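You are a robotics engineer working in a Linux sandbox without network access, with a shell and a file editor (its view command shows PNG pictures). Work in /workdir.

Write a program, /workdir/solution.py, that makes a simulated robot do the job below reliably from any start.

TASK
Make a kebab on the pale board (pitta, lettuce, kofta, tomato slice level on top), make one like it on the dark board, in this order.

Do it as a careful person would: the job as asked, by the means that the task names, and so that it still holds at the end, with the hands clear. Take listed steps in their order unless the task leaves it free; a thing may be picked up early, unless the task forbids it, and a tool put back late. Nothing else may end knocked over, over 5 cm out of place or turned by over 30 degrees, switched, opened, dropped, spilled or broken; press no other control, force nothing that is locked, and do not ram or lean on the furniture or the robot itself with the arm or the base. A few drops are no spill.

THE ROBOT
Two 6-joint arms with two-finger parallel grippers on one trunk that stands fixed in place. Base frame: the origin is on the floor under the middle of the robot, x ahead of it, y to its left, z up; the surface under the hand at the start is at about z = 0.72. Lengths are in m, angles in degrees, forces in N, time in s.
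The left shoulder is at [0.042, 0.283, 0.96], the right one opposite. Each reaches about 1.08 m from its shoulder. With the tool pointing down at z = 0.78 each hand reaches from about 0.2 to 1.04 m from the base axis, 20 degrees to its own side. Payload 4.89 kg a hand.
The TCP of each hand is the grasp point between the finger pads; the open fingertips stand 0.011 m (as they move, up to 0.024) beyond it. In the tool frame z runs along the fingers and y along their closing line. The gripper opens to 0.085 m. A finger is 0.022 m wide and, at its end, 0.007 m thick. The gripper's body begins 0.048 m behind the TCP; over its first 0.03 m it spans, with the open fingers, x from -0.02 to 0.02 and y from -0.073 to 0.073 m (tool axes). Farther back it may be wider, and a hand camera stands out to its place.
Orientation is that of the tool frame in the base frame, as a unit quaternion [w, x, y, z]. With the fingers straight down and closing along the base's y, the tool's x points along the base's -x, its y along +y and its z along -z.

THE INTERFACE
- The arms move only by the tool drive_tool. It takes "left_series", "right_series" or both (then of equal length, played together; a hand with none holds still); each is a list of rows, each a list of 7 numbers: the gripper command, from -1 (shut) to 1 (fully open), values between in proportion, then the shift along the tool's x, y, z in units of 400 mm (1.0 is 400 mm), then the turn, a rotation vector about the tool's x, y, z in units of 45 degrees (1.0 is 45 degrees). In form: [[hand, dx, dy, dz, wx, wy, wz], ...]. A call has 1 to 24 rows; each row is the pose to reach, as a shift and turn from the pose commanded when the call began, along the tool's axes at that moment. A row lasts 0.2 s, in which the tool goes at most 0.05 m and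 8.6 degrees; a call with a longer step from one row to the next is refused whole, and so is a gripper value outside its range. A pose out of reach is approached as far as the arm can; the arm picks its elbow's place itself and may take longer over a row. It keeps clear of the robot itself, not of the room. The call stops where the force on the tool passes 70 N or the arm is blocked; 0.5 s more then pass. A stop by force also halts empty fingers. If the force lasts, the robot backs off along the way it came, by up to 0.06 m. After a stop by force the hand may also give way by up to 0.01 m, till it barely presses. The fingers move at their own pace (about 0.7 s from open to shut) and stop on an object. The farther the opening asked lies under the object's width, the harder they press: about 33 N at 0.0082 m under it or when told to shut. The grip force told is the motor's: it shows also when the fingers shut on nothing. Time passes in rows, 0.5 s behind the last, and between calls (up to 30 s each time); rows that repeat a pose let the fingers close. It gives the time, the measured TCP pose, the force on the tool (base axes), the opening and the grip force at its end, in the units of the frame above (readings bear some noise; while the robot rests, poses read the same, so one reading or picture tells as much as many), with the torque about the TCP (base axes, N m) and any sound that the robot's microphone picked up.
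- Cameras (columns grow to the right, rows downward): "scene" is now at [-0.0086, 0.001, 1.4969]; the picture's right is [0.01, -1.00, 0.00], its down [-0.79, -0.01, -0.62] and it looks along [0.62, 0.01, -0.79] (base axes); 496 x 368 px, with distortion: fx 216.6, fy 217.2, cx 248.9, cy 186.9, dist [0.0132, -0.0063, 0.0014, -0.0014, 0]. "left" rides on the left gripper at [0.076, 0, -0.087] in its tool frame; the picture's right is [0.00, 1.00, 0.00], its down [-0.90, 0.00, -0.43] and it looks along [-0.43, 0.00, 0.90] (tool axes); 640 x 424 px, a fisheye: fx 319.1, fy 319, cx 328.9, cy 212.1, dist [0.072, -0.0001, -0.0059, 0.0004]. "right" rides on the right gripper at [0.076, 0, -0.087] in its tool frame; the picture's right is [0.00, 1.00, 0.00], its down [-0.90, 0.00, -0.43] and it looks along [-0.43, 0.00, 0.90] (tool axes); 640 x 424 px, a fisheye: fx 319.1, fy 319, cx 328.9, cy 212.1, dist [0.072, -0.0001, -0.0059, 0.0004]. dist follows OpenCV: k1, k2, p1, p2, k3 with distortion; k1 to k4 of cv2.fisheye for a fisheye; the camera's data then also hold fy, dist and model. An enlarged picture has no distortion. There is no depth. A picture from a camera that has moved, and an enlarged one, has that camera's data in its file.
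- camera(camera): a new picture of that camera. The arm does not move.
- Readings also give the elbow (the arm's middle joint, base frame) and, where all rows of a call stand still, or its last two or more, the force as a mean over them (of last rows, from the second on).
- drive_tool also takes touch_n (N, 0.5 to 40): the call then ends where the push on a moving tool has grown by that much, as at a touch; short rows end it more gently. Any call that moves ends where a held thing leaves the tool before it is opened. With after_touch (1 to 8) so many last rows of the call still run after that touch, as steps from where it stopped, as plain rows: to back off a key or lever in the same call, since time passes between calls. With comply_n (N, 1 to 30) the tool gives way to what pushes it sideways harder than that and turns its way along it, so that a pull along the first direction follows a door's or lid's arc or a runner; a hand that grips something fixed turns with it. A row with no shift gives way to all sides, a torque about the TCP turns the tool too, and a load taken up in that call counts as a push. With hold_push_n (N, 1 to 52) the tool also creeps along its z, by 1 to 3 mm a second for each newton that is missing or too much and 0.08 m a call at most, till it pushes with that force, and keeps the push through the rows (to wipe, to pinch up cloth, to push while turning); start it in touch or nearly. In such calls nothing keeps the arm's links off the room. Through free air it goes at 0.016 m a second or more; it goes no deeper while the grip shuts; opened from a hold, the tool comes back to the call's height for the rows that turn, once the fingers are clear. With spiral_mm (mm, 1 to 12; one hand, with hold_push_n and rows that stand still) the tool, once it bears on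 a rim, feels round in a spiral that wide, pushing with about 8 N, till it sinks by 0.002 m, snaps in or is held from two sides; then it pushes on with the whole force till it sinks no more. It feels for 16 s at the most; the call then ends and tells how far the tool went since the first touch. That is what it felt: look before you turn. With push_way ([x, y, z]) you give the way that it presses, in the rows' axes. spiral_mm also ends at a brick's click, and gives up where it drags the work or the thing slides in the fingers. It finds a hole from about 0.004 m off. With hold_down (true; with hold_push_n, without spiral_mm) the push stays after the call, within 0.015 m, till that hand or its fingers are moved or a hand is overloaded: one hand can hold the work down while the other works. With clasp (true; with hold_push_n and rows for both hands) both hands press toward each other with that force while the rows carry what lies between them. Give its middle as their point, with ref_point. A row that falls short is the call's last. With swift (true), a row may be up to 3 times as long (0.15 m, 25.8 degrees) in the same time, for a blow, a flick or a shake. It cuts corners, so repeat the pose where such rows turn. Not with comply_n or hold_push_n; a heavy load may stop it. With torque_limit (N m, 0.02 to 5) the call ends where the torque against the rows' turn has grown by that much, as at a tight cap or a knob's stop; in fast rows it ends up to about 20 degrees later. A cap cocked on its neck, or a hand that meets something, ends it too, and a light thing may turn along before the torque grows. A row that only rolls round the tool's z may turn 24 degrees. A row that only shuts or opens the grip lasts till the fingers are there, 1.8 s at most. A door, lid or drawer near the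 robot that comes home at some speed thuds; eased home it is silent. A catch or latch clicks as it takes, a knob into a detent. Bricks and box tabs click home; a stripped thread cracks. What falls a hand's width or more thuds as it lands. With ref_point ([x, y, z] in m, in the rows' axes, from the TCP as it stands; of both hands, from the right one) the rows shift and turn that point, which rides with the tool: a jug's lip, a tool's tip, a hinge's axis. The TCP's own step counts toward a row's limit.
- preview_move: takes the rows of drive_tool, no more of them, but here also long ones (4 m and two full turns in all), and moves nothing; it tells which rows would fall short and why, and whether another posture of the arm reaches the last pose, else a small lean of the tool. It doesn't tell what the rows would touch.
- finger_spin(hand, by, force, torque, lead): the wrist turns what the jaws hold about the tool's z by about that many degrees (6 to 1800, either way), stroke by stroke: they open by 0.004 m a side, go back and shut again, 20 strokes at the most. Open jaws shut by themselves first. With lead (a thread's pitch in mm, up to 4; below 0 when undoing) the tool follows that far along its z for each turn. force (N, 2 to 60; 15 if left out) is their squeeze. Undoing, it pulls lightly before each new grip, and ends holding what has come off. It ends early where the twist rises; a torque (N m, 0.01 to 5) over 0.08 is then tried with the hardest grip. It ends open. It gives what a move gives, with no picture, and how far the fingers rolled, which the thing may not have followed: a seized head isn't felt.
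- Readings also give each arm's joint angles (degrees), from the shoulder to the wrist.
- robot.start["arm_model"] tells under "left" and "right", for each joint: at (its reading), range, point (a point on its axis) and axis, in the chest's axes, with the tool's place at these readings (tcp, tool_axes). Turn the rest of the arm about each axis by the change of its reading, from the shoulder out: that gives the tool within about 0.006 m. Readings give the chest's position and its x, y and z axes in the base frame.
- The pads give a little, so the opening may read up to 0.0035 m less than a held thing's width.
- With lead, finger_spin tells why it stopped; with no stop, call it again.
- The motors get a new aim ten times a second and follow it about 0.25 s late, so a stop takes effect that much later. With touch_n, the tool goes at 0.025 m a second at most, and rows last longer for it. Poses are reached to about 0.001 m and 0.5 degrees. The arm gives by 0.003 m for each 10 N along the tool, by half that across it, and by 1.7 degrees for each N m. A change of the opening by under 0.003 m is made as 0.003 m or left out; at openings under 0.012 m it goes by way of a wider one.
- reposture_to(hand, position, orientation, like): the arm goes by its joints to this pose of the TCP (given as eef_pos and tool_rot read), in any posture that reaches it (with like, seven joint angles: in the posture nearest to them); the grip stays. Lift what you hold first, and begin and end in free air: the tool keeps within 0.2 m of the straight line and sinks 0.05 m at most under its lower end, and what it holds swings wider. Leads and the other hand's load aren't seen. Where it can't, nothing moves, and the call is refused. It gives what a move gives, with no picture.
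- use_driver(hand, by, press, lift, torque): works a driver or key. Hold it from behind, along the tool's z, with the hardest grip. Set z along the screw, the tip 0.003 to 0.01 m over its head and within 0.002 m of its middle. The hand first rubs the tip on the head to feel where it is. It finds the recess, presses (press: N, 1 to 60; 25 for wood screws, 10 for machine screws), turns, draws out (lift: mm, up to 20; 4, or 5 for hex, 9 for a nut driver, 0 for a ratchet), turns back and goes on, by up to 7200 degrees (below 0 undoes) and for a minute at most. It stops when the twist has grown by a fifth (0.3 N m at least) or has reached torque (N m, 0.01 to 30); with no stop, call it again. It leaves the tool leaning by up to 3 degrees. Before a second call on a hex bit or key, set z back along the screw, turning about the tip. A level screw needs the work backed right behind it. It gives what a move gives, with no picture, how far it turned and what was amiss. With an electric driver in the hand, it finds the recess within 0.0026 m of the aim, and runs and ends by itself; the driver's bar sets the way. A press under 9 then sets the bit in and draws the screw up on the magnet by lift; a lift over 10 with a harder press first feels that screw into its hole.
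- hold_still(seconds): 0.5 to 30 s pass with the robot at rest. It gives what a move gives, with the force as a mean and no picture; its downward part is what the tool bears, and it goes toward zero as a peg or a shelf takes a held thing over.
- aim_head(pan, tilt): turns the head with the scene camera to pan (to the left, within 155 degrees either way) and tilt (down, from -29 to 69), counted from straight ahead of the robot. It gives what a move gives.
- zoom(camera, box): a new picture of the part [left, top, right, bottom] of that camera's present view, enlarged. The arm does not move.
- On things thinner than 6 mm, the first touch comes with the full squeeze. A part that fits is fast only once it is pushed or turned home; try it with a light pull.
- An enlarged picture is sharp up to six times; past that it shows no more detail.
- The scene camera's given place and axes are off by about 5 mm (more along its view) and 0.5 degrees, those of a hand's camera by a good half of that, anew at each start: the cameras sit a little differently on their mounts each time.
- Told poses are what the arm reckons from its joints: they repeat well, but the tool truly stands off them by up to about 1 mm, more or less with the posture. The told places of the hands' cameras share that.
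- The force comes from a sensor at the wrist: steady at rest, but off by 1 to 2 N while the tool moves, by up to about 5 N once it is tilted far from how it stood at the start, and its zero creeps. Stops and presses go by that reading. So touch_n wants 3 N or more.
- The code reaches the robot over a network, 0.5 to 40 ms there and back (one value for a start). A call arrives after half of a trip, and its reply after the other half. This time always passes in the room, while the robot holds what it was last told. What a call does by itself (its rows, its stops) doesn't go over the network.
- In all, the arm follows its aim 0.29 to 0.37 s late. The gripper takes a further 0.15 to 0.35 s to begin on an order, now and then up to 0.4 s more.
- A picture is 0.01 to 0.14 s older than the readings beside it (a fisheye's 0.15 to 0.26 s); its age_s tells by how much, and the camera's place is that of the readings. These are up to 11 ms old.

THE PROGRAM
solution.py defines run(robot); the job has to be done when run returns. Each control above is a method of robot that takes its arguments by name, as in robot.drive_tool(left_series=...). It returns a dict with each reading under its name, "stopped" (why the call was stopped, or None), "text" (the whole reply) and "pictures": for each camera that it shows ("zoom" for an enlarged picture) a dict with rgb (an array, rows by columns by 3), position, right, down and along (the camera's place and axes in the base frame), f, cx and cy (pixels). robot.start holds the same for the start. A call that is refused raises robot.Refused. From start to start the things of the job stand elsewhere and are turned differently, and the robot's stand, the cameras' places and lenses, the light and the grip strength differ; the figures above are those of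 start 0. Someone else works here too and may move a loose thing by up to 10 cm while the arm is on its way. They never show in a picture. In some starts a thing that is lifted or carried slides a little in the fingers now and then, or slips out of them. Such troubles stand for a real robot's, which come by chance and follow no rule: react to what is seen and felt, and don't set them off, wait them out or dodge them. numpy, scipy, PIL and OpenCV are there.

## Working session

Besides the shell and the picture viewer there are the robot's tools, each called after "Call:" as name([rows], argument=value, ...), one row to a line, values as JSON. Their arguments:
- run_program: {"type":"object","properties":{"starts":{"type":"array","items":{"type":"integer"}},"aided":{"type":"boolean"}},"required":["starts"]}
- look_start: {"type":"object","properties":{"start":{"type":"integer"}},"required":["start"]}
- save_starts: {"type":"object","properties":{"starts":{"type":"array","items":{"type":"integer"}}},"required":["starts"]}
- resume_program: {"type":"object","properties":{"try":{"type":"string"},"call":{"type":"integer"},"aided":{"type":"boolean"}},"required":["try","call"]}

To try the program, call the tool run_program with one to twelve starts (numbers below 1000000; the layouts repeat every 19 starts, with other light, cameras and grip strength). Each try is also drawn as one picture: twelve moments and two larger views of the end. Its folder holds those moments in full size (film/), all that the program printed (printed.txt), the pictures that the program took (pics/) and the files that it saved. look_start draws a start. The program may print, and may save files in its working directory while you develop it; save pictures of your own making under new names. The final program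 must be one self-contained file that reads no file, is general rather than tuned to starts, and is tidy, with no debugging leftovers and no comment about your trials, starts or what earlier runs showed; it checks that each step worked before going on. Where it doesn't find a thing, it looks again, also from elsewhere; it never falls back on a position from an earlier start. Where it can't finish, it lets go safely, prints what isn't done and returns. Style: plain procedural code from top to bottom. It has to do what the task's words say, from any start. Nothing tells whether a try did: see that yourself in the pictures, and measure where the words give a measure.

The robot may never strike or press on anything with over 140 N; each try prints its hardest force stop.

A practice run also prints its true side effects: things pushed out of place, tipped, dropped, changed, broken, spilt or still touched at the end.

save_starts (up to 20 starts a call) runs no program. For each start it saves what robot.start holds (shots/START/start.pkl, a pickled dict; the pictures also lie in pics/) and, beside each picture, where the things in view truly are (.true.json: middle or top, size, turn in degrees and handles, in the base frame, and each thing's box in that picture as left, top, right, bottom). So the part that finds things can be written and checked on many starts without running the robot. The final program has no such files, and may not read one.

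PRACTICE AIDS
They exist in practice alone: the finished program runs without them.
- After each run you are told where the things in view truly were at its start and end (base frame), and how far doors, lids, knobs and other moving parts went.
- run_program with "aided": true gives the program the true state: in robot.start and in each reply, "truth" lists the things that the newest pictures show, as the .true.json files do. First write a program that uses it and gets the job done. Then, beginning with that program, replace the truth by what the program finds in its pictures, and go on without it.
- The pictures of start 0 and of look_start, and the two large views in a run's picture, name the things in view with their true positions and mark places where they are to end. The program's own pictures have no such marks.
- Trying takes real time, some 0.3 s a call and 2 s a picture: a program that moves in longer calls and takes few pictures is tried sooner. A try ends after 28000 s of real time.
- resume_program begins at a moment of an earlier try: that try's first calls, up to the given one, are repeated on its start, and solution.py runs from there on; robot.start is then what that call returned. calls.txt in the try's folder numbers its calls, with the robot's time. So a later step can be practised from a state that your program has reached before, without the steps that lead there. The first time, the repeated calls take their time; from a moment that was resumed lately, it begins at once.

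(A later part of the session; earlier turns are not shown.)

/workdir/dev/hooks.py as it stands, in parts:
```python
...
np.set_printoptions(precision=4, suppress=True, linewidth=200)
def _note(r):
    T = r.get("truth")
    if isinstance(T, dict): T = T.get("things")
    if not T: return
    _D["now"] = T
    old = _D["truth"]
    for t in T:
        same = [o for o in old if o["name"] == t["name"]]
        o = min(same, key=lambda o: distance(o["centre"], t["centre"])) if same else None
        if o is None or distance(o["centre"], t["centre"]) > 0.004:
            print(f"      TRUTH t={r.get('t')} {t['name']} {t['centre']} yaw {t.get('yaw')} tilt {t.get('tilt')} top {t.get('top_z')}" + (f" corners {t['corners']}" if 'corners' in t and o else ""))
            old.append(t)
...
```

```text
  #114 t=138.4 r rows 1 p [0.8228, -0.3693, 0.7443] F [-1.0, 0.6, 0.9] w 0.064 gf 3.7   
 pick_filling: lettuce [ 0.82  -0.332] yaw 95 z 0.7236 fit 0.76 | err [ 0. -0.] true z 0.732 yaw -87.0
  #115 t=142.3 r rows 16 p [0.5018, 0.1035, 0.8381] F [-0.6, 0.2, 0.4] w 0.0637 gf 3.0   
      TRUTH t=142.3 cos lettuce leaf [0.481, 0.135, 0.825] yaw -58.0 tilt 1 top None
  #116 t=None camera {'camera': 'right'}
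 follow_stack: True pitta [0.591 0.199] yaw 124 z 0.7380 fit 0.66 | err [ 1. -3.] true z 0.741 yaw None
 slid: None
  #117 t=144.4 r rows 6 p [0.6105, 0.1671, 0.7887] F [-0.1, -0.1, 0.3] w 0.0637 gf 4.1   
      TRUTH t=144.4 cos lettuce leaf [0.59, 0.199, 0.776] yaw -58.0 tilt 1 top None
  #118 t=146.3 r rows 6 p [0.6103, 0.1671, 0.7672] F [-0.4, 0.1, 0.7] w 0.0637 gf 3.1 {'touch_n': 3}  
      TRUTH t=146.3 cos lettuce leaf [0.59, 0.199, 0.754] yaw -58.0 tilt 1 top None
  #119 t=147.5 r rows 1 p [0.6103, 0.1671, 0.7672] F [-0.3, 0.0, 1.0] w 0.0739 gf 0.1   
  #120 t=148.8 r rows 3 p [0.6102, 0.1669, 0.7968] F [0.0, 0.0, 0.4] w 0.0739 gf 0.0   
 add_layer: False
  #121 t=153.4 r rows 20 p [0.4496, -0.561, 1.0103] F [-0.3, -0.1, 0.7] w 0.0851 gf 0.0   
Not done: the kebab on the pale board lacks its lettuce and all that comes after it.
real 1798256116.475339 290.9264905452728 robot 153.4

start 11: the program ran to its end; ended at 253 s after 194 calls; force stops 0; side effects: none; picture: runs/016_start11/film.png
truly, at the start (base frame, m): warm pitta middle [0.551, 0.322, 0.751]; warm pitta middle [0.789, 0.342, 0.751]; cos lettuce leaf middle [0.555, -0.316, 0.732], turned -93.0 degrees; cos lettuce leaf middle [0.653, -0.322, 0.732], turned -93.0 degrees; lamb kofta middle [0.401, -0.311, 0.734]; lamb kofta middle [0.473, -0.318, 0.733]; tomato slice middle [0.721, 0.11, 0.729]; tomato slice middle [0.696, 0.038, 0.729]; pale board middle [0.322, 0.132, 0.729], turned -6.0 degrees; dark board middle [0.387, -0.064, 0.729], turned 6.0 degrees; slatted trivet middle [0.551, 0.322, 0.734], turned -91.0 degrees; white tomato dish middle [0.708, 0.074, 0.724], turned -109.0 degrees; white fillings tray middle [0.532, -0.317, 0.726], turned -93.0 degrees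; slatted trivet middle [0.789, 0.343, 0.734], turned -71.0 degrees
truly, at the end (base frame, m): warm pitta middle [0.337, 0.132, 0.741]; warm pitta middle [0.38, -0.058, 0.741]; cos lettuce leaf middle [0.337, 0.134, 0.75], turned 177.0 degrees; cos lettuce leaf middle [0.377, -0.054, 0.75], turned -177.0 degrees; lamb kofta middle [0.376, -0.053, 0.756]; lamb kofta middle [0.342, 0.133, 0.756]; tomato slice middle [0.381, -0.052, 0.77]; tomato slice middle [0.342, 0.135, 0.77]; pale board middle [0.322, 0.132, 0.729], turned -6.0 degrees; dark board middle [0.387, -0.064, 0.729], turned 6.0 degrees; slatted trivet middle [0.551, 0.319, 0.734], turned -91.0 degrees; white fillings tray middle [0.532, -0.317, 0.726], turned -93.0 degrees
 err [-1.  0.] true z 0.729 yaw None
  #180 t=232.9 r rows 1 p [0.7197, 0.1105, 0.7662] F [0.1, -0.1, -0.5] w 0.0613 gf 0.0   
  #181 t=235.6 r rows 11 p [0.7197, 0.1103, 0.7423] F [0.8, -0.1, 0.5] w 0.0613 gf 0.6 {'touch_n': 3} STOP stopped in row 11 (right hand): the force on the tool changed by as much as was asked; the commanded pose now  
  #182 t=236.5 r rows 1 p [0.7194, 0.1103, 0.7473] F [0.3, 0.1, -0.8] w 0.0613 gf 0.1   
  #183 t=238.0 r rows 1 p [0.7194, 0.1103, 0.7475] F [0.5, 0.0, 0.0] w 0.0428 gf 1.5   
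  #184 t=239.3 r rows 1 p [0.7196, 0.1104, 0.7479] F [0.3, 0.1, 0.2] w 0.04 gf 3.9   
 pick_filling: tomato [0.72 0.11] yaw 0 z 0.7238 fit 0.87 | err [0. 0.] true z 0.729 yaw None
  #185 t=242.2 r rows 11 p [0.4012, 0.0293, 0.8422] F [0.5, 0.1, -0.6] w 0.04 gf 3.7   
      TRUTH t=242.2 tomato slice [0.403, 0.029, 0.822] yaw None tilt None top 0.827 corners [[0.419, 0.045, 0.822], [0.386, 0.044, 0.822], [0.387, 0.013, 0.822], [0.419, 0.013, 0.822]]
  #186 t=None camera {'camera': 'right'}
 follow_stack: True kofta [ 0.375 -0.053] yaw 2 z 0.7495 fit 0.50 | err [-1.  0.] true z 0.757 yaw None
 slid: tomato [0.3972 0.028 ] yaw 0 z 0.8185 fit 0.55 | err [-5.8 -1. ] true z 0.822 yaw None
  #187 t=243.8 r rows 4 p [0.3794, -0.0511, 0.8144] F [0.2, 0.2, -0.5] w 0.04 gf 4.1   
      TRUTH t=243.8 tomato slice [0.381, -0.052, 0.795] yaw None tilt None top 0.799 corners [[0.397, -0.036, 0.794], [0.364, -0.036, 0.795], [0.365, -0.067, 0.794], [0.397, -0.067, 0.795]]
  #188 t=245.7 r rows 6 p [0.3794, -0.0513, 0.7923] F [0.3, -0.3, -0.3] w 0.04 gf 3.2 {'touch_n': 3}  
      TRUTH t=245.7 tomato slice [0.381, -0.052, 0.772] yaw None tilt None top 0.777 corners [[0.397, -0.036, 0.772], [0.364, -0.036, 0.772], [0.365, -0.067, 0.772], [0.397, -0.067, 0.772]]
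  #189 t=247.0 r rows 1 p [0.3794, -0.0513, 0.7923] F [0.2, 0.2, -0.4] w 0.056 gf 0.1   
  #190 t=248.2 r rows 3 p [0.3792, -0.0515, 0.8219] F [0.3, 0.1, -0.6] w 0.056 gf 0.0   
 choose_hand: right
  #192 t=249.6 r rows 3 p [0.4045, -0.0509, 0.8786] F [-0.1, 0.7, -0.6] w 0.0851 gf 0.0   
  #193 t=None camera {'camera': 'right'}
 spot: tomato [ 0.381 -0.052] yaw 0 z 0.7675 fit 0.78 | err [0. 0.] true z 0.77 yaw None
 inspect: tomato [ 0.381 -0.052] yaw 0 z 0.7675 fit 0.78 | err [0. 0.] true z 0.77 yaw None
 lies_right: True
 add_layer: True
  #194 t=252.8 r rows 12 p [0.4473, -0.5587, 1.0111] F [0.5, -0.3, -0.3] w 0.0851 gf 0.0   
Both kebabs are made.
real 1798256173.7271326 687.0753915309906 robot 252.8

start 12: the program ran to its end; ended at 254 s after 182 calls; force stops 0; side effects: none; picture: runs/016_start12/film.png
truly, at the start (base frame, m): warm pitta middle [0.572, 0.267, 0.751]; warm pitta middle [0.826, 0.259, 0.751]; cos lettuce leaf middle [0.708, -0.441, 0.732], turned -110.0 degrees; cos lettuce leaf middle [0.801, -0.475, 0.732], turned -110.0 degrees; lamb kofta middle [0.563, -0.39, 0.734]; lamb kofta middle [0.629, -0.418, 0.733]; tomato slice middle [0.846, -0.039, 0.729]; tomato slice middle [0.831, -0.113, 0.729]; pale board middle [0.572, 0.072, 0.729], turned -174.0 degrees; dark board middle [0.558, -0.138, 0.729], turned -83.0 degrees; white fillings tray middle [0.686, -0.434, 0.726], turned -110.0 degrees; slatted trivet middle [0.571, 0.266, 0.734], turned -110.0 degrees; slatted trivet middle [0.826, 0.26, 0.734], turned -58.0 degrees; white tomato dish middle [0.839, -0.076, 0.724], turned -102.0 degrees
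truly, at the end (base frame, m): warm pitta middle [0.576, 0.074, 0.741]; warm pitta middle [0.558, -0.134, 0.741]; cos lettuce leaf middle [0.572, 0.074, 0.75], turned -178.0 degrees; cos lettuce leaf middle [0.556, -0.132, 0.75], turned -84.0 degrees; lamb kofta middle [0.554, -0.131, 0.756]; lamb kofta middle [0.568, 0.072, 0.756]; tomato slice middle [0.569, 0.071, 0.77]; tomato slice middle [0.555, -0.134, 0.77]; pale board middle [0.572, 0.072, 0.729], turned -174.0 degrees; dark board middle [0.558, -0.138, 0.729], turned -83.0 degrees; white fillings tray middle [0.686, -0.434, 0.726], turned -110.0 degrees; slatted trivet middle [0.571, 0.266, 0.734], turned -110.0 degrees
25] F [-0.3, -0.5, -0.3] w 0.0612 gf 0.0   
  #168 t=None camera {'camera': 'right'}
 spot: tomato [ 0.831 -0.114] yaw 0 z 0.7240 fit 0.86 | err [ 0. -1.] true z 0.729 yaw None
  #169 t=234.3 r rows 1 p [0.8302, -0.113, 0.7645] F [-0.1, -0.1, 0.3] w 0.0612 gf 0.1   
  #170 t=236.8 r rows 11 p [0.8301, -0.1133, 0.7432] F [-0.6, -1.0, 0.7] w 0.0612 gf 0.1 {'touch_n': 3} STOP stopped in row 10 (right hand): the force on the tool changed by as much as was asked; the commanded pose now  
  #171 t=237.8 r rows 1 p [0.8309, -0.1144, 0.7483] F [0.2, -1.2, 0.1] w 0.0612 gf 0.1   
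  #172 t=239.2 r rows 1 p [0.8311, -0.1136, 0.7486] F [-0.1, -0.5, 0.6] w 0.0413 gf 3.0   
 pick_filling: tomato [ 0.831 -0.114] yaw 0 z 0.7247 fit 0.86 | err [ 0. -1.] true z 0.729 yaw None
  #173 t=242.9 r rows 15 p [0.6381, -0.1548, 0.8419] F [-0.4, -0.9, -0.1] w 0.0413 gf 2.1   
      TRUTH t=242.9 tomato slice [0.638, -0.155, 0.821] yaw None tilt None top 0.826 corners [[0.648, -0.134, 0.821], [0.623, -0.138, 0.821], [0.628, -0.175, 0.821], [0.653, -0.172, 0.821]]
  #174 t=None camera {'camera': 'right'}
 follow_stack: True kofta [ 0.555 -0.135] yaw 97 z 0.7495 fit 0.50 | err [ 1. -4.] true z 0.757 yaw None
 slid: None
  #175 t=244.6 r rows 4 p [0.5548, -0.1344, 0.8142] F [0.6, -0.4, 0.3] w 0.0413 gf 2.1   
      TRUTH t=244.6 tomato slice [0.555, -0.134, 0.794] yaw None tilt None top 0.798 corners [[0.565, -0.114, 0.793], [0.54, -0.117, 0.794], [0.545, -0.155, 0.793], [0.57, -0.151, 0.794]]
  #176 t=246.5 r rows 6 p [0.5551, -0.1344, 0.7925] F [0.0, -0.7, 0.7] w 0.0413 gf 2.2 {'touch_n': 3}  
      TRUTH t=246.5 tomato slice [0.555, -0.134, 0.772] yaw None tilt None top 0.776 corners [[0.565, -0.114, 0.771], [0.54, -0.117, 0.772], [0.545, -0.154, 0.771], [0.57, -0.151, 0.772]]
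  #177 t=247.8 r rows 1 p [0.5551, -0.1344, 0.7925] F [-0.1, -0.9, 0.8] w 0.0565 gf 0.1   
  #178 t=249.1 r rows 3 p [0.555, -0.1342, 0.8225] F [-0.5, -0.5, -0.7] w 0.0565 gf 0.1   
 choose_hand: right
  #180 t=250.4 r rows 3 p [0.5591, -0.164, 0.8789] F [-0.1, -0.9, -0.5] w 0.0853 gf 0.1   
  #181 t=None camera {'camera': 'right'}
 spot: tomato [ 0.556 -0.135] yaw 0 z 0.7675 fit 0.78 | err [ 1. -1.] true z 0.77 yaw None
 inspect: tomato [ 0.556 -0.135] yaw 0 z 0.7675 fit 0.78 | err [ 1. -1.] true z 0.77 yaw None
 lies_right: True
 add_layer: True
  #182 t=253.6 r rows 12 p [0.4493, -0.5594, 1.01] F [-0.4, -1.2, 0.1] w 0.0853 gf 0.0   
Both kebabs are made.
real 1798256066.0209634 697.0339818000793 robot 253.6

start 13: the program ran to its end; ended at 310 s after 233 calls; force stops 0; side effects: cos leaf broken; picture: runs/016_start13/film.png
truly, at the start (base frame, m): warm pitta middle [0.46, 0.426, 0.751]; warm pitta middle [0.752, 0.332, 0.751]; cos lettuce leaf middle [0.565, -0.298, 0.732], turned -89.0 degrees; cos lettuce leaf middle [0.663, -0.296, 0.732], turned -89.0 degrees; lamb kofta middle [0.411, -0.303, 0.734]; lamb kofta middle [0.482, -0.304, 0.733]; tomato slice middle [0.739, 0.0, 0.729]; tomato slice middle [0.766, -0.071, 0.729]; pale board middle [0.535, 0.196, 0.729], turned -134.0 degrees; dark board middle [0.568, -0.061, 0.729], turned -92.0 degrees; slatted trivet middle [0.459, 0.425, 0.734], turned -60.0 degrees; white fillings tray middle [0.541, -0.3, 0.726], turned -89.0 degrees; slatted trivet middle [0.752, 0.332, 0.734], turned -121.0 degrees; white tomato dish middle [0.753, -0.035, 0.724], turned -70.0 degrees
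truly, at the end (base frame, m): warm pitta middle [0.568, -0.054, 0.741]; warm pitta middle [0.535, 0.198, 0.741]; cos lettuce leaf middle [0.565, -0.057, 0.75], turned -93.0 degrees; cos lettuce leaf middle [0.538, 0.204, 0.75], turned -135.0 degrees; lamb kofta middle [0.564, -0.057, 0.756]; lamb kofta middle [0.534, 0.2, 0.757]; tomato slice middle [0.536, 0.202, 0.77]; tomato slice middle [0.565, -0.053, 0.77]; pale board middle [0.535, 0.196, 0.729], turned -134.0 degrees; dark board middle [0.568, -0.061, 0.729], turned -92.0 degrees; slatted trivet middle [0.459, 0.425, 0.734], turned -60.0 degrees; white fillings tray middle [0.541, -0.3, 0.726], turned -89.0 degrees
729 yaw None
  #219 t=288.4 r rows 1 p [0.7663, -0.0713, 0.7656] F [0.0, 0.5, -0.3] w 0.0611 gf 0.1   
  #220 t=291.0 r rows 11 p [0.7664, -0.071, 0.7425] F [-0.5, -0.5, 1.0] w 0.0611 gf 0.1 {'touch_n': 3} STOP stopped in row 11 (right hand): the force on the tool changed by as much as was asked; the commanded pose now  
  #221 t=291.9 r rows 1 p [0.7665, -0.0713, 0.7475] F [-1.2, 0.5, -0.3] w 0.0611 gf 0.1   
  #222 t=293.4 r rows 1 p [0.7663, -0.0711, 0.7478] F [-0.6, 0.8, 0.1] w 0.0428 gf 1.1   
  #223 t=294.6 r rows 1 p [0.7662, -0.0708, 0.7483] F [-0.5, 0.9, 1.1] w 0.0391 gf 5.6   
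 pick_filling: tomato [ 0.766 -0.071] yaw 0 z 0.7240 fit 0.85 | err [ 0. -0.] true z 0.729 yaw None
  #224 t=298.2 r rows 15 p [0.6456, -0.0333, 0.8423] F [-0.2, 0.4, -0.1] w 0.0384 gf 3.0   
      TRUTH t=298.2 tomato slice [0.645, -0.034, 0.817] yaw None tilt None top 0.825 corners [[0.634, -0.014, 0.815], [0.632, -0.051, 0.818], [0.657, -0.053, 0.815], [0.659, -0.016, 0.818]]
  #225 t=None camera {'camera': 'right'}
 follow_stack: True kofta [ 0.564 -0.058] yaw 87 z 0.7495 fit 0.52 | err [ 0. -1.] true z 0.757 yaw None
 slid: tomato [ 0.6445 -0.0382] yaw 0 z 0.8185 fit 0.63 | err [-0.5 -4.2] true z 0.817 yaw None
  #226 t=299.9 r rows 4 p [0.5653, -0.0531, 0.8149] F [-0.1, 0.4, 0.1] w 0.0384 gf 3.4   
      TRUTH t=299.9 tomato slice [0.565, -0.053, 0.79] yaw None tilt None top 0.798 corners [[0.554, -0.034, 0.788], [0.552, -0.071, 0.79], [0.576, -0.073, 0.788], [0.579, -0.035, 0.79]]
  #227 t=301.8 r rows 6 p [0.5652, -0.0529, 0.7934] F [-0.4, 0.6, 0.9] w 0.0387 gf 4.1 {'touch_n': 3}  
      TRUTH t=301.8 tomato slice [0.565, -0.053, 0.77] yaw None tilt None top 0.777 corners [[0.554, -0.033, 0.768], [0.551, -0.071, 0.77], [0.576, -0.073, 0.768], [0.579, -0.035, 0.77]]
  #228 t=303.1 r rows 1 p [0.5652, -0.0529, 0.7933] F [-0.3, 0.3, -0.1] w 0.0555 gf 0.2   
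  #229 t=304.4 r rows 3 p [0.5651, -0.053, 0.8228] F [-0.1, 1.1, -0.8] w 0.0555 gf 0.1   
 choose_hand: right
  #231 t=306.5 r rows 3 p [0.566, -0.0295, 0.879] F [0.4, 0.4, -0.1] w 0.0853 gf 0.2   
  #232 t=None camera {'camera': 'right'}
 spot: tomato [ 0.565 -0.053] yaw 0 z 0.7675 fit 0.81 | err [0. 0.] true z 0.77 yaw None
 inspect: tomato [ 0.565 -0.053] yaw 0 z 0.7675 fit 0.81 | err [0. 0.] true z 0.77 yaw None
 lies_right: True
 add_layer: True
  #233 t=309.9 r rows 13 p [0.4524, -0.5619, 1.0108] F [-0.3, 0.4, -0.2] w 0.0853 gf 0.1   
Both kebabs are made.
real 1798256065.5170481 770.2619416713715 robot 309.9
```

```bash
cd /workdir/dev
python - <<'E'
s=open('hooks.py').read()
s=s.replace('def _note(r):','''_print = print
_LOG = open("log.txt", "w", buffering=1)
def print(*a, **k):
    _print(*a, file=_LOG)
    if a and str(a[0]).startswith(("Both", "Not done")): _print(*a)
def _note(r):''',1)
open('hooks.py','w').write(s)
E
cat > lg.sh <<'E'
#!/bin/bash
d=$(ls -d /workdir/runs/$1 | head -1); f=$d/log.txt; [ -f $f ] || f=$d/printed.txt
sed -e 's/ corners.*//' -e 's/yaw None tilt None//' -e 's/ yaw None//' -e 's/ top None//' -e 's/STOP stopped in row/STOP/' -e 's/(\(right\|left\) hand): the force on the tool changed.*/touch/' -e 's/(\(right\|left\) hand): the held thing left.*/LOST/' -e 's/np.float64//g' -e 's/0000000[0-9]*//g' -e "s/{'touch_n': .}//" -e 's/ rows / x/' -e 's/cos lettuce //' -e 's/true z/tz/' -e "s/'//g" -e 's/  */ /g' $f | grep -v "camera\|^\.\.\.\.\|choose_hand\|lies_right: False" | cut -c1-170
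E
for s in 1 2 3 4 5 6 7 8 10 11 12 13; do echo "== $s: $(./lg.sh 016_start$s | grep -c LOST) lost; leaf gf: $(./lg.sh 016_start$s | grep -B1 'pick_filling: lettuce' | grep -o 'gf [0-9.]*' | tr '\n' ' ') pitta gf: $(./lg.sh 016_start$s | grep -B1 'scoop_pitta' | grep -o 'gf [0-9.]*' | tr '\n' ' ') kofta $(./lg.sh 016_start$s | grep -B1 'pick_filling: kofta' | grep -o 'gf [0-9.]*' | tr '\n' ' ') slid: $(./lg.sh 016_start$s | grep 'slid: [a-z]' | cut -d' ' -f3 | tr '\n' ' ') none: $(./lg.sh 016_start$s | grep -c 'spot: None')"; done; ./lg.sh 016_start13 | grep -n "choose_grip\|pick_f\|LOST\|add_layer\|TRUTH.*leaf" | head -40
```

```text
== 1: 1 lost; leaf gf: gf 5.2 gf 5.2  pitta gf: gf 0.1 gf 6.9 gf 6.4  kofta gf 3.5 gf 3.6  slid: tomato  none: 0
== 2: 2 lost; leaf gf: gf 5.2 gf 4.5  pitta gf: gf 13.1 gf 9.1  kofta gf 4.3 gf 3.7  slid: tomato  none: 0
== 3: 2 lost; leaf gf: gf 4.5 gf 7.7  pitta gf: gf 20.0 gf 14.2 gf 7.6  kofta gf 4.5 gf 3.4  slid: tomato tomato  none: 0
== 4: 6 lost; leaf gf: gf 18.0 gf 6.9 gf 6.0 gf 4.8  pitta gf: gf 19.4 gf 5.3  kofta gf 3.6  slid:  none: 0
== 5: 1 lost; leaf gf: gf 4.8 gf 3.5  pitta gf: gf 6.1  kofta gf 4.9  slid:  none: 0
== 6: 0 lost; leaf gf: gf 3.7  pitta gf: gf 3.3 gf 6.4  kofta gf 3.2  slid:  none: 16
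== 7: 5 lost; leaf gf: gf 8.2 gf 8.0  pitta gf: gf 13.1 gf 15.3  kofta gf 3.7 gf 5.6 gf 9.7 gf 3.8  slid:  none: 1
== 8: 1 lost; leaf gf: gf 7.2 gf 3.6 gf 4.8  pitta gf: gf 19.8 gf 0.0 gf 4.1  kofta gf 4.3 gf 4.5  slid:  none: 0
== 10: 4 lost; leaf gf: gf 5.5 gf 5.0 gf 3.7  pitta gf: gf 29.2  kofta  slid:  none: 2
== 11: 1 lost; leaf gf: gf 3.9 gf 4.4  pitta gf: gf 0.1 gf 12.8 gf 22.1  kofta gf 3.2 gf 3.7  slid: tomato tomato  none: 0
== 12: 1 lost; leaf gf: gf 3.9 gf 4.2 gf 4.0  pitta gf: gf 9.1 gf 6.4  kofta gf 5.0 gf 3.6  slid:  none: 0
== 13: 6 lost; leaf gf: gf 7.6 gf 6.2 gf 27.4 gf 10.2 gf 5.2 gf 4.1  pitta gf: gf 28.2 gf 33.4  kofta gf 3.4 gf 5.1  slid: tomato  none: 0
3: TRUTH t=0.0 leaf [0.565, -0.298, 0.732] yaw -89.0 tilt 0
4: TRUTH t=0.0 leaf [0.663, -0.296, 0.732] yaw -89.0 tilt 2
63: add_layer: True
68: choose_grip: {cost: 0.0057, along: -0.038, turn: 0.0, width: 0.063, across: 0.0, opening: 0.071}
75: #40 t=61.4 r x1 p [0.6647, -0.3359, 0.7466] F [0.2, 0.9, 0.0] w 0.0651 gf 1.8 STOP 1 LOST
77: pick_filling: lettuce [ 0.663 -0.298] yaw 92 z 0.7259 fit 0.77 | err [-0. -2.] tz 0.732 yaw -89.0
78: #42 t=67.9 r x14 p [0.6404, 0.1297, 0.8396] F [-0.2, 1.0, 0.1] w 0.0577 gf 0.0 STOP 14 LOST
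79: TRUTH t=67.9 leaf [0.69, 0.189, 0.728] yaw -125.0 tilt 4
85: choose_grip: {cost: -0.16, along: -0.038, turn: 0.0, width: 0.063, across: 0.0, opening: 0.079}
95: pick_filling: lettuce [0.6864 0.1837] yaw 58 z 0.7198 fit 0.71 | err [-3.6 -5.3] tz 0.728 yaw -124.0
96: #57 t=84.6 r x5 p [0.6403, 0.1292, 0.8401] F [0.3, 1.0, 0.0] w 0.0524 gf 0.0 STOP 5 LOST
97: TRUTH t=84.6 leaf [0.681, 0.176, 0.73] yaw -118.0 tilt 11
103: choose_grip: {cost: -0.16, along: -0.038, turn: 0.0, width: 0.063, across: 0.0, opening: 0.079}
113: pick_filling: lettuce [0.6754 0.1712] yaw 64 z 0.7199 fit 0.71 | err [-3.6 -5.8] tz 0.728 yaw -120.0
114: #72 t=101.3 r x3 p [0.6504, 0.1335, 0.7822] F [0.4, 0.8, -0.8] w 0.0533 gf 0.1 STOP 2 LOST
120: choose_grip: {cost: -0.16, along: -0.038, turn: 0.0, width: 0.063, across: 0.0, opening: 0.079}
130: #87 t=119.4 r x1 p [0.6565, 0.1369, 0.7396] F [0.2, 1.0, 0.3] w 0.0595 gf 1.3 STOP 1 LOST
131: TRUTH t=119.4 leaf [0.678, 0.179, 0.728] yaw -118.0 tilt 2
133: pick_filling: lettuce [0.6744 0.1705] yaw 62 z 0.7197 fit 0.67 | err [-3.6 -7.5] tz 0.728 yaw -118.0
134: #89 t=122.8 r x3 p [0.6405, 0.1297, 0.8409] F [0.2, 0.7, 0.4] w 0.0477 gf 0.0 STOP 3 LOST
135: TRUTH t=122.8 leaf [0.651, 0.136, 0.728] yaw -129.0 tilt 2
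139: choose_grip: {cost: -0.16, along: -0.038, turn: 0.0, width: 0.063, across: 0.0, opening: 0.079}
150: pick_filling: lettuce [0.6465 0.1296] yaw 53 z 0.7198 fit 0.64 | err [-4.5 -5.4] tz 0.728 yaw -129.0
152: TRUTH t=139.5 leaf [0.673, 0.164, 0.826] yaw -135.0 tilt 3
156: TRUTH t=141.7 leaf [0.537, 0.204, 0.774] yaw -135.0 tilt 3
158: TRUTH t=143.6 leaf [0.537, 0.204, 0.752] yaw -135.0 tilt 3
165: add_layer: True
169: choose_grip: {cost: 0.1483, along: 0.0, turn: 0.0, width: 0.042, across: 0.002, opening: 0.054}
177: pick_filling: kofta [ 0.481 -0.3 ] yaw 91 z 0.7242 fit 0.60 | err [0. 4.] tz 0.733
192: add_layer: True
196: choose_grip: {cost: -0.16, along: 0.0, turn: 0.0, width: 0.045, across: 0.0, opening: 0.061}
204: pick_filling: tomato [0.74 0. ] yaw 0 z 0.7240 fit 0.86 | err [1. 0.] tz 0.729
219: add_layer: True
254: add_layer: True
259: choose_grip: {cost: -0.16, along: -0.038, turn: 0.0, width: 0.063, across: 0.0, opening: 0.079}
266: pick_filling: lettuce [ 0.565 -0.299] yaw 90 z 0.7239 fit 0.80 | err [ 2. -2.] tz 0.732 yaw -90.0
268: TRUTH t=251.8 leaf [0.693, 0.004, 0.826] yaw -93.0 tilt 2
272: TRUTH t=253.9 leaf [0.565, -0.057, 0.776] yaw -93.0 tilt 2
274: TRUTH t=255.8 leaf [0.565, -0.057, 0.754] yaw -93.0 tilt 2
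281: add_layer: True
```

```bash
cd /workdir/dev; ./lg.sh 016_start13 | sed -n '71,79p;88,97p;106,114p;123,135p;143,151p' | cut -c1-120; for s in 1 2 3 4 5 7 8 10 11 12; do echo "== $s"; ./lg.sh 016_start$s | grep -A1 LOST | grep -v "^--" | cut -c1-120; done
```

```text
 #36 t=54.5 r x1 p [0.6642, -0.336, 0.762] F [0.4, 0.5, 0.6] w 0.0713 gf 0.0 
 #37 t=57.0 r x11 p [0.6638, -0.3361, 0.7418] F [-0.5, 0.5, 0.6] w 0.0713 gf 0.1 STOP 10 touch
 #38 t=57.9 r x1 p [0.6641, -0.3359, 0.7461] F [0.4, 0.8, 0.8] w 0.0713 gf 0.1 
 #39 t=59.2 r x1 p [0.6641, -0.3358, 0.7463] F [0.3, 0.3, 1.1] w 0.0635 gf 0.9 
 #40 t=61.4 r x1 p [0.6647, -0.3359, 0.7466] F [0.2, 0.9, 0.0] w 0.0651 gf 1.8 STOP 1 LOST
 #41 t=64.0 r x1 p [0.6647, -0.3358, 0.7471] F [0.5, 0.4, 0.9] w 0.0573 gf 7.6 
 pick_filling: lettuce [ 0.663 -0.298] yaw 92 z 0.7259 fit 0.77 | err [-0. -2.] tz 0.732 yaw -89.0
 #42 t=67.9 r x14 p [0.6404, 0.1297, 0.8396] F [-0.2, 1.0, 0.1] w 0.0577 gf 0.0 STOP 14 LOST
 TRUTH t=67.9 leaf [0.69, 0.189, 0.728] yaw -125.0 tilt 4
 #50 t=73.0 r x1 p [0.6661, 0.1516, 0.7588] F [0.5, 0.8, 0.0] w 0.079 gf 0.1 
 #51 t=75.9 r x11 p [0.666, 0.152, 0.7329] F [0.1, 0.7, 1.3] w 0.079 gf 0.2 STOP 11 touch
 #52 t=76.8 r x1 p [0.6663, 0.1509, 0.7405] F [-0.2, 0.6, 0.0] w 0.079 gf 0.0 
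 #53 t=78.2 r x1 p [0.6664, 0.1509, 0.7405] F [0.1, 0.6, 0.0] w 0.0632 gf 0.1 
 #54 t=79.7 r x1 p [0.6663, 0.1509, 0.7405] F [-0.1, 0.9, -0.3] w 0.0605 gf 0.1 
 #55 t=81.3 r x1 p [0.6664, 0.1509, 0.7406] F [-0.3, 0.6, -0.2] w 0.0567 gf 1.0 
 #56 t=82.6 r x1 p [0.6664, 0.151, 0.7409] F [-0.6, 0.5, 1.7] w 0.0549 gf 6.2 
 pick_filling: lettuce [0.6864 0.1837] yaw 58 z 0.7198 fit 0.71 | err [-3.6 -5.3] tz 0.728 yaw -124.0
 #57 t=84.6 r x5 p [0.6403, 0.1292, 0.8401] F [0.3, 1.0, 0.0] w 0.0524 gf 0.0 STOP 5 LOST
 TRUTH t=84.6 leaf [0.681, 0.176, 0.73] yaw -118.0 tilt 11
 #65 t=90.6 r x1 p [0.6591, 0.1373, 0.7598] F [0.0, 0.9, 0.2] w 0.079 gf 0.0 
 #66 t=93.5 r x11 p [0.659, 0.1372, 0.733] F [-0.1, 0.8, 1.3] w 0.079 gf 0.2 STOP 11 touch
 #67 t=94.5 r x1 p [0.6582, 0.1371, 0.74] F [0.1, 0.5, 0.4] w 0.079 gf 0.0 
 #68 t=95.8 r x1 p [0.6582, 0.137, 0.7401] F [-0.1, 0.3, 0.3] w 0.0632 gf 0.0 
 #69 t=97.3 r x1 p [0.6582, 0.137, 0.74] F [0.3, 0.7, -0.2] w 0.0605 gf 0.1 
 #70 t=98.9 r x1 p [0.6582, 0.137, 0.7401] F [0.5, 0.6, -0.1] w 0.0573 gf 0.1 
 #71 t=100.5 r x1 p [0.6584, 0.1375, 0.7409] F [0.5, 1.0, 1.3] w 0.0521 gf 27.4 
 pick_filling: lettuce [0.6754 0.1712] yaw 64 z 0.7199 fit 0.71 | err [-3.6 -5.8] tz 0.728 yaw -120.0
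 #72 t=101.3 r x3 p [0.6504, 0.1335, 0.7822] F [0.4, 0.8, -0.8] w 0.0533 gf 0.1 STOP 2 LOST
 #80 t=107.4 r x1 p [0.6563, 0.1371, 0.7591] F [-0.1, 0.0, -0.3] w 0.079 gf 0.1 
 #81 t=110.3 r x11 p [0.6564, 0.1368, 0.7328] F [-0.2, 0.8, 0.9] w 0.079 gf 0.5 STOP 11 touch
 #82 t=111.3 r x1 p [0.6566, 0.1369, 0.74] F [-0.1, 0.3, 0.0] w 0.079 gf 0.0 
 #83 t=112.6 r x1 p [0.6566, 0.1369, 0.7401] F [-0.2, 0.4, 0.2] w 0.0632 gf 0.0 
 #84 t=114.1 r x1 p [0.6566, 0.1369, 0.7401] F [0.0, 0.5, -0.1] w 0.0605 gf 0.1 
 #85 t=115.7 r x1 p [0.6566, 0.1369, 0.7401] F [0.2, 0.4, 0.0] w 0.0573 gf 0.0 
 #86 t=117.3 r x1 p [0.6566, 0.1369, 0.7402] F [0.2, 0.4, -0.1] w 0.0539 gf 2.1 
 #87 t=119.4 r x1 p [0.6565, 0.1369, 0.7396] F [0.2, 1.0, 0.3] w 0.0595 gf 1.3 STOP 1 LOST
 TRUTH t=119.4 leaf [0.678, 0.179, 0.728] yaw -118.0 tilt 2
 #88 t=121.2 r x1 p [0.6567, 0.1368, 0.741] F [0.3, 0.1, 2.6] w 0.0499 gf 10.2 
 pick_filling: lettuce [0.6744 0.1705] yaw 62 z 0.7197 fit 0.67 | err [-3.6 -7.5] tz 0.728 yaw -118.0
 #89 t=122.8 r x3 p [0.6405, 0.1297, 0.8409] F [0.2, 0.7, 0.4] w 0.0477 gf 0.0 STOP 3 LOST
 TRUTH t=122.8 leaf [0.651, 0.136, 0.728] yaw -129.0 tilt 2
 #96 t=129.5 r x11 p [0.6236, 0.0997, 0.7329] F [0.4, 0.7, 1.2] w 0.079 gf 0.1 STOP 11 touch
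 #97 t=130.4 r x1 p [0.6237, 0.0985, 0.7401] F [0.2, 0.6, -0.3] w 0.079 gf 0.0 
 #98 t=131.8 r x1 p [0.6237, 0.0986, 0.7402] F [0.4, 0.5, 0.0] w 0.0632 gf 0.0 
 #99 t=133.3 r x1 p [0.6237, 0.0986, 0.7402] F [0.1, 0.5, -0.4] w 0.0605 gf 0.0 
 #100 t=134.9 r x1 p [0.6237, 0.0986, 0.7402] F [0.3, 0.7, -0.1] w 0.0573 gf 0.1 
 #101 t=136.5 r x1 p [0.6237, 0.0986, 0.7402] F [0.3, 0.7, 0.0] w 0.0536 gf 0.6 
 #102 t=137.8 r x1 p [0.6238, 0.0987, 0.7406] F [0.3, 1.3, 1.1] w 0.0515 gf 5.2 
 pick_filling: lettuce [0.6465 0.1296] yaw 53 z 0.7198 fit 0.64 | err [-4.5 -5.4] tz 0.728 yaw -129.0
 #103 t=139.5 r x5 p [0.64, 0.1292, 0.8402] F [0.3, 0.4, -0.4] w 0.0508 gf 2.8 
== 1
 #138 t=186.0 r x1 p [0.5297, -0.3848, 0.7443] F [-0.3, 0.8, -0.5] w 0.0673 gf 1.9 STOP 1 LOST
 #139 t=186.8 r x1 p [0.5298, -0.3846, 0.7449] F [0.3, 0.7, 0.7] w 0.0623 gf 5.2 
== 2
 #49 t=67.7 r x1 p [0.7232, -0.3415, 0.7485] F [-0.5, -0.3, 0.4] w 0.0365 gf 0.6 STOP 1 LOST
 TRUTH t=67.7 leaf [0.719, -0.267, 0.732] yaw -87.0 tilt 2
 #148 t=208.4 r x6 p [0.6741, -0.0727, 0.7895] F [-1.1, 0.6, 0.4] w 0.0597 gf 0.0 STOP 6 LOST
 TRUTH t=208.4 leaf [0.672, -0.016, 0.752] yaw -92.0 tilt 3
== 3
 #15 t=23.5 l x16 p [0.7877, 0.2632, 0.801] F [1.4, -0.1, 0.9] w 0.0112 gf 0.1 STOP 2 LOST
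 #17 t=25.7 l x8 p [0.8061, 0.2343, 0.8998] F [0.1, 0.2, -0.1] w 0.0851 gf 0.0 
 #175 t=236.5 r x7 p [0.5914, -0.3237, 0.842] F [0.4, 0.1, 0.0] w 0.0409 gf 2.8 STOP 7 LOST
 TRUTH t=236.5 tomato slice [0.591, -0.323, 0.821] top 0.826
== 4
 #44 t=60.0 r x15 p [0.9498, -0.3171, 0.795] F [0.4, -0.8, 0.0] w 0.0515 gf 0.0 STOP 2 LOST
 #46 t=61.9 r x3 p [0.958, -0.2878, 0.835] F [0.7, 0.1, 0.1] w 0.0851 gf 0.0 
 #57 t=73.2 r x14 p [0.9513, -0.3042, 0.8006] F [0.0, -0.2, -0.4] w 0.0595 gf 0.0 STOP 2 LOST
 #59 t=75.0 r x3 p [0.9597, -0.2755, 0.8355] F [0.3, -0.5, -0.2] w 0.0851 gf 0.0 
 #68 t=84.0 r x1 p [0.9514, -0.3024, 0.7459] F [-0.1, -0.3, 0.2] w 0.073 gf 0.1 STOP 1 LOST
 #69 t=85.0 r x1 p [0.9514, -0.3019, 0.7465] F [0.0, -0.1, 0.6] w 0.0621 gf 6.0 
 #200 t=238.0 r x1 p [0.479, 0.106, 0.7418] F [0.9, 0.0, 0.4] w 0.0512 gf 0.0 STOP 1 LOST
 TRUTH t=238.0 leaf [0.535, 0.105, 0.73] yaw 175.0 tilt 14
 #203 t=242.1 r x1 p [0.479, 0.1054, 0.7431] F [0.6, -0.6, 1.8] w 0.0429 gf 0.1 STOP 1 LOST
 TRUTH t=242.1 leaf [0.554, 0.104, 0.732] yaw 177.0 tilt 17
 #216 t=256.7 r x1 p [0.4924, 0.1054, 0.7438] F [0.4, -0.5, 0.7] w 0.0384 gf 1.5 STOP 1 LOST
 TRUTH t=256.7 leaf [0.558, 0.102, 0.734] yaw 176.0 tilt 25
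== 5
 #41 t=66.3 r x15 p [0.6921, -0.2817, 0.8405] F [-0.8, -1.0, 0.0] w 0.0519 gf 0.0 STOP 7 LOST
 TRUTH t=66.3 leaf [0.71, -0.296, 0.739] yaw -101.0 tilt 8
== 7
 #17 t=24.9 l x16 p [0.5749, 0.4996, 0.8884] F [0.8, -0.8, 0.7] w 0.002 gf 0.0 STOP 8 LOST
 #19 t=27.0 l x6 p [0.6051, 0.4843, 0.8995] F [-0.3, -0.1, 0.3] w 0.0851 gf 0.0 
 #75 t=104.1 r x14 p [0.5626, -0.2922, 0.8419] F [0.6, -0.4, 0.5] w 0.0323 gf 0.1 STOP 4 LOST
 #77 t=105.8 r x1 p [0.5635, -0.2619, 0.8352] F [0.2, -0.6, 0.6] w 0.0851 gf 0.0 
 #86 t=117.8 r x14 p [0.5781, -0.1117, 0.8427] F [0.9, 0.2, 0.9] w 0.0333 gf 0.1 STOP 8 LOST
 TRUTH t=117.8 lamb kofta [0.56, -0.201, 0.737] top 0.752
 #213 t=289.1 r x9 p [0.7045, 0.0766, 0.8424] F [0.6, 0.1, 0.5] w 0.0393 gf 0.0 STOP 6 LOST
 #215 t=290.8 r x1 p [0.7346, 0.0736, 0.8349] F [0.4, 0.0, 0.5] w 0.0851 gf 0.1 
 #226 t=303.1 r x9 p [0.7233, 0.0819, 0.8424] F [0.2, 0.2, 0.7] w 0.0393 gf 0.1 STOP 5 LOST
 #228 t=304.8 r x1 p [0.7527, 0.0801, 0.835] F [0.2, 0.6, 0.8] w 0.0848 gf 0.0 
== 8
 #132 t=187.0 r x10 p [0.5734, -0.2999, 0.8382] F [-0.1, 0.2, 0.5] w 0.0632 gf 0.1 STOP 7 LOST
 TRUTH t=187.0 leaf [0.564, -0.358, 0.735] yaw -80.0 tilt 4
== 10
 #40 t=57.0 r x15 p [0.6762, -0.1897, 0.8379] F [0.4, -0.2, 0.4] w 0.062 gf 0.1 STOP 8 LOST
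 TRUTH t=57.0 leaf [0.714, -0.2, 0.736] yaw -102.0 tilt 11
 #55 t=73.7 r x1 p [0.7001, -0.2584, 0.7466] F [-0.3, 0.4, 0.6] w 0.0455 gf 0.0 STOP 1 LOST
 TRUTH t=73.7 leaf [0.716, -0.186, 0.734] yaw -103.0 tilt 10
 #76 t=96.0 r x1 p [0.7, -0.2498, 0.7463] F [0.0, -0.9, 0.4] w 0.0399 gf 0.0 STOP 1 LOST
 TRUTH t=96.0 leaf [0.72, -0.175, 0.733] yaw -104.0 tilt 8
 #89 t=110.0 r x1 p [0.7075, -0.2141, 0.7521] F [-0.4, -0.3, 1.6] w 0.0597 gf 5.0 STOP 1 LOST
 pick_filling: lettuce [ 0.7182 -0.1777] yaw 75 z 0.7260 fit 0.76 | err [ 0.2 -3.7] tz 0.733 yaw -106.0
== 11
 #114 t=146.1 l x1 p [0.7627, 0.4246, 0.7631] F [-0.6, -3.7, -0.9] w 0.0151 gf 1.8 STOP 1 LOST
 #115 t=147.3 l x1 p [0.7626, 0.4253, 0.7635] F [-1.0, -3.1, 0.7] w 0.0 gf 22.1 
== 12
 #41 t=62.2 r x14 p [0.6828, -0.4486, 0.8409] F [-0.2, -0.9, 0.4] w 0.0515 gf 0.0 STOP 5 LOST
 TRUTH t=62.2 leaf [0.704, -0.449, 0.732] yaw -108.0 tilt 0
```

```bash
cd /workdir/runs; sed -n '44,56p' 016_start13/calls.txt | cut -c1-260; grep -n "#40 \|#87 " 016_start13/printed.txt | cut -c1-300
```

```text
44 68.9 s drive_tool
45 68.9 s camera
46 70.3 s drive_tool
47 70.3 s camera
48 72.0 s drive_tool
49 72.0 s camera
50 73.0 s drive_tool
51 75.9 s drive_tool
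52 76.8 s drive_tool
53 78.2 s drive_tool
54 79.7 s drive_tool
55 81.3 s drive_tool
56 82.6 s drive_tool
88:  #40 t=61.4 r rows 1 p [0.6647, -0.3359, 0.7466] F [0.2, 0.9, 0.0] w 0.0651 gf 1.8  STOP stopped in row 1 (right hand): the held thing left the tool; the commanded pose is now the measured one 
158:  #87 t=119.4 r rows 1 p [0.6565, 0.1369, 0.7396] F [0.2, 1.0, 0.3] w 0.0595 gf 1.3  STOP stopped in row 1 (right hand): the held thing left the tool; the commanded pose is now the measured one 
```

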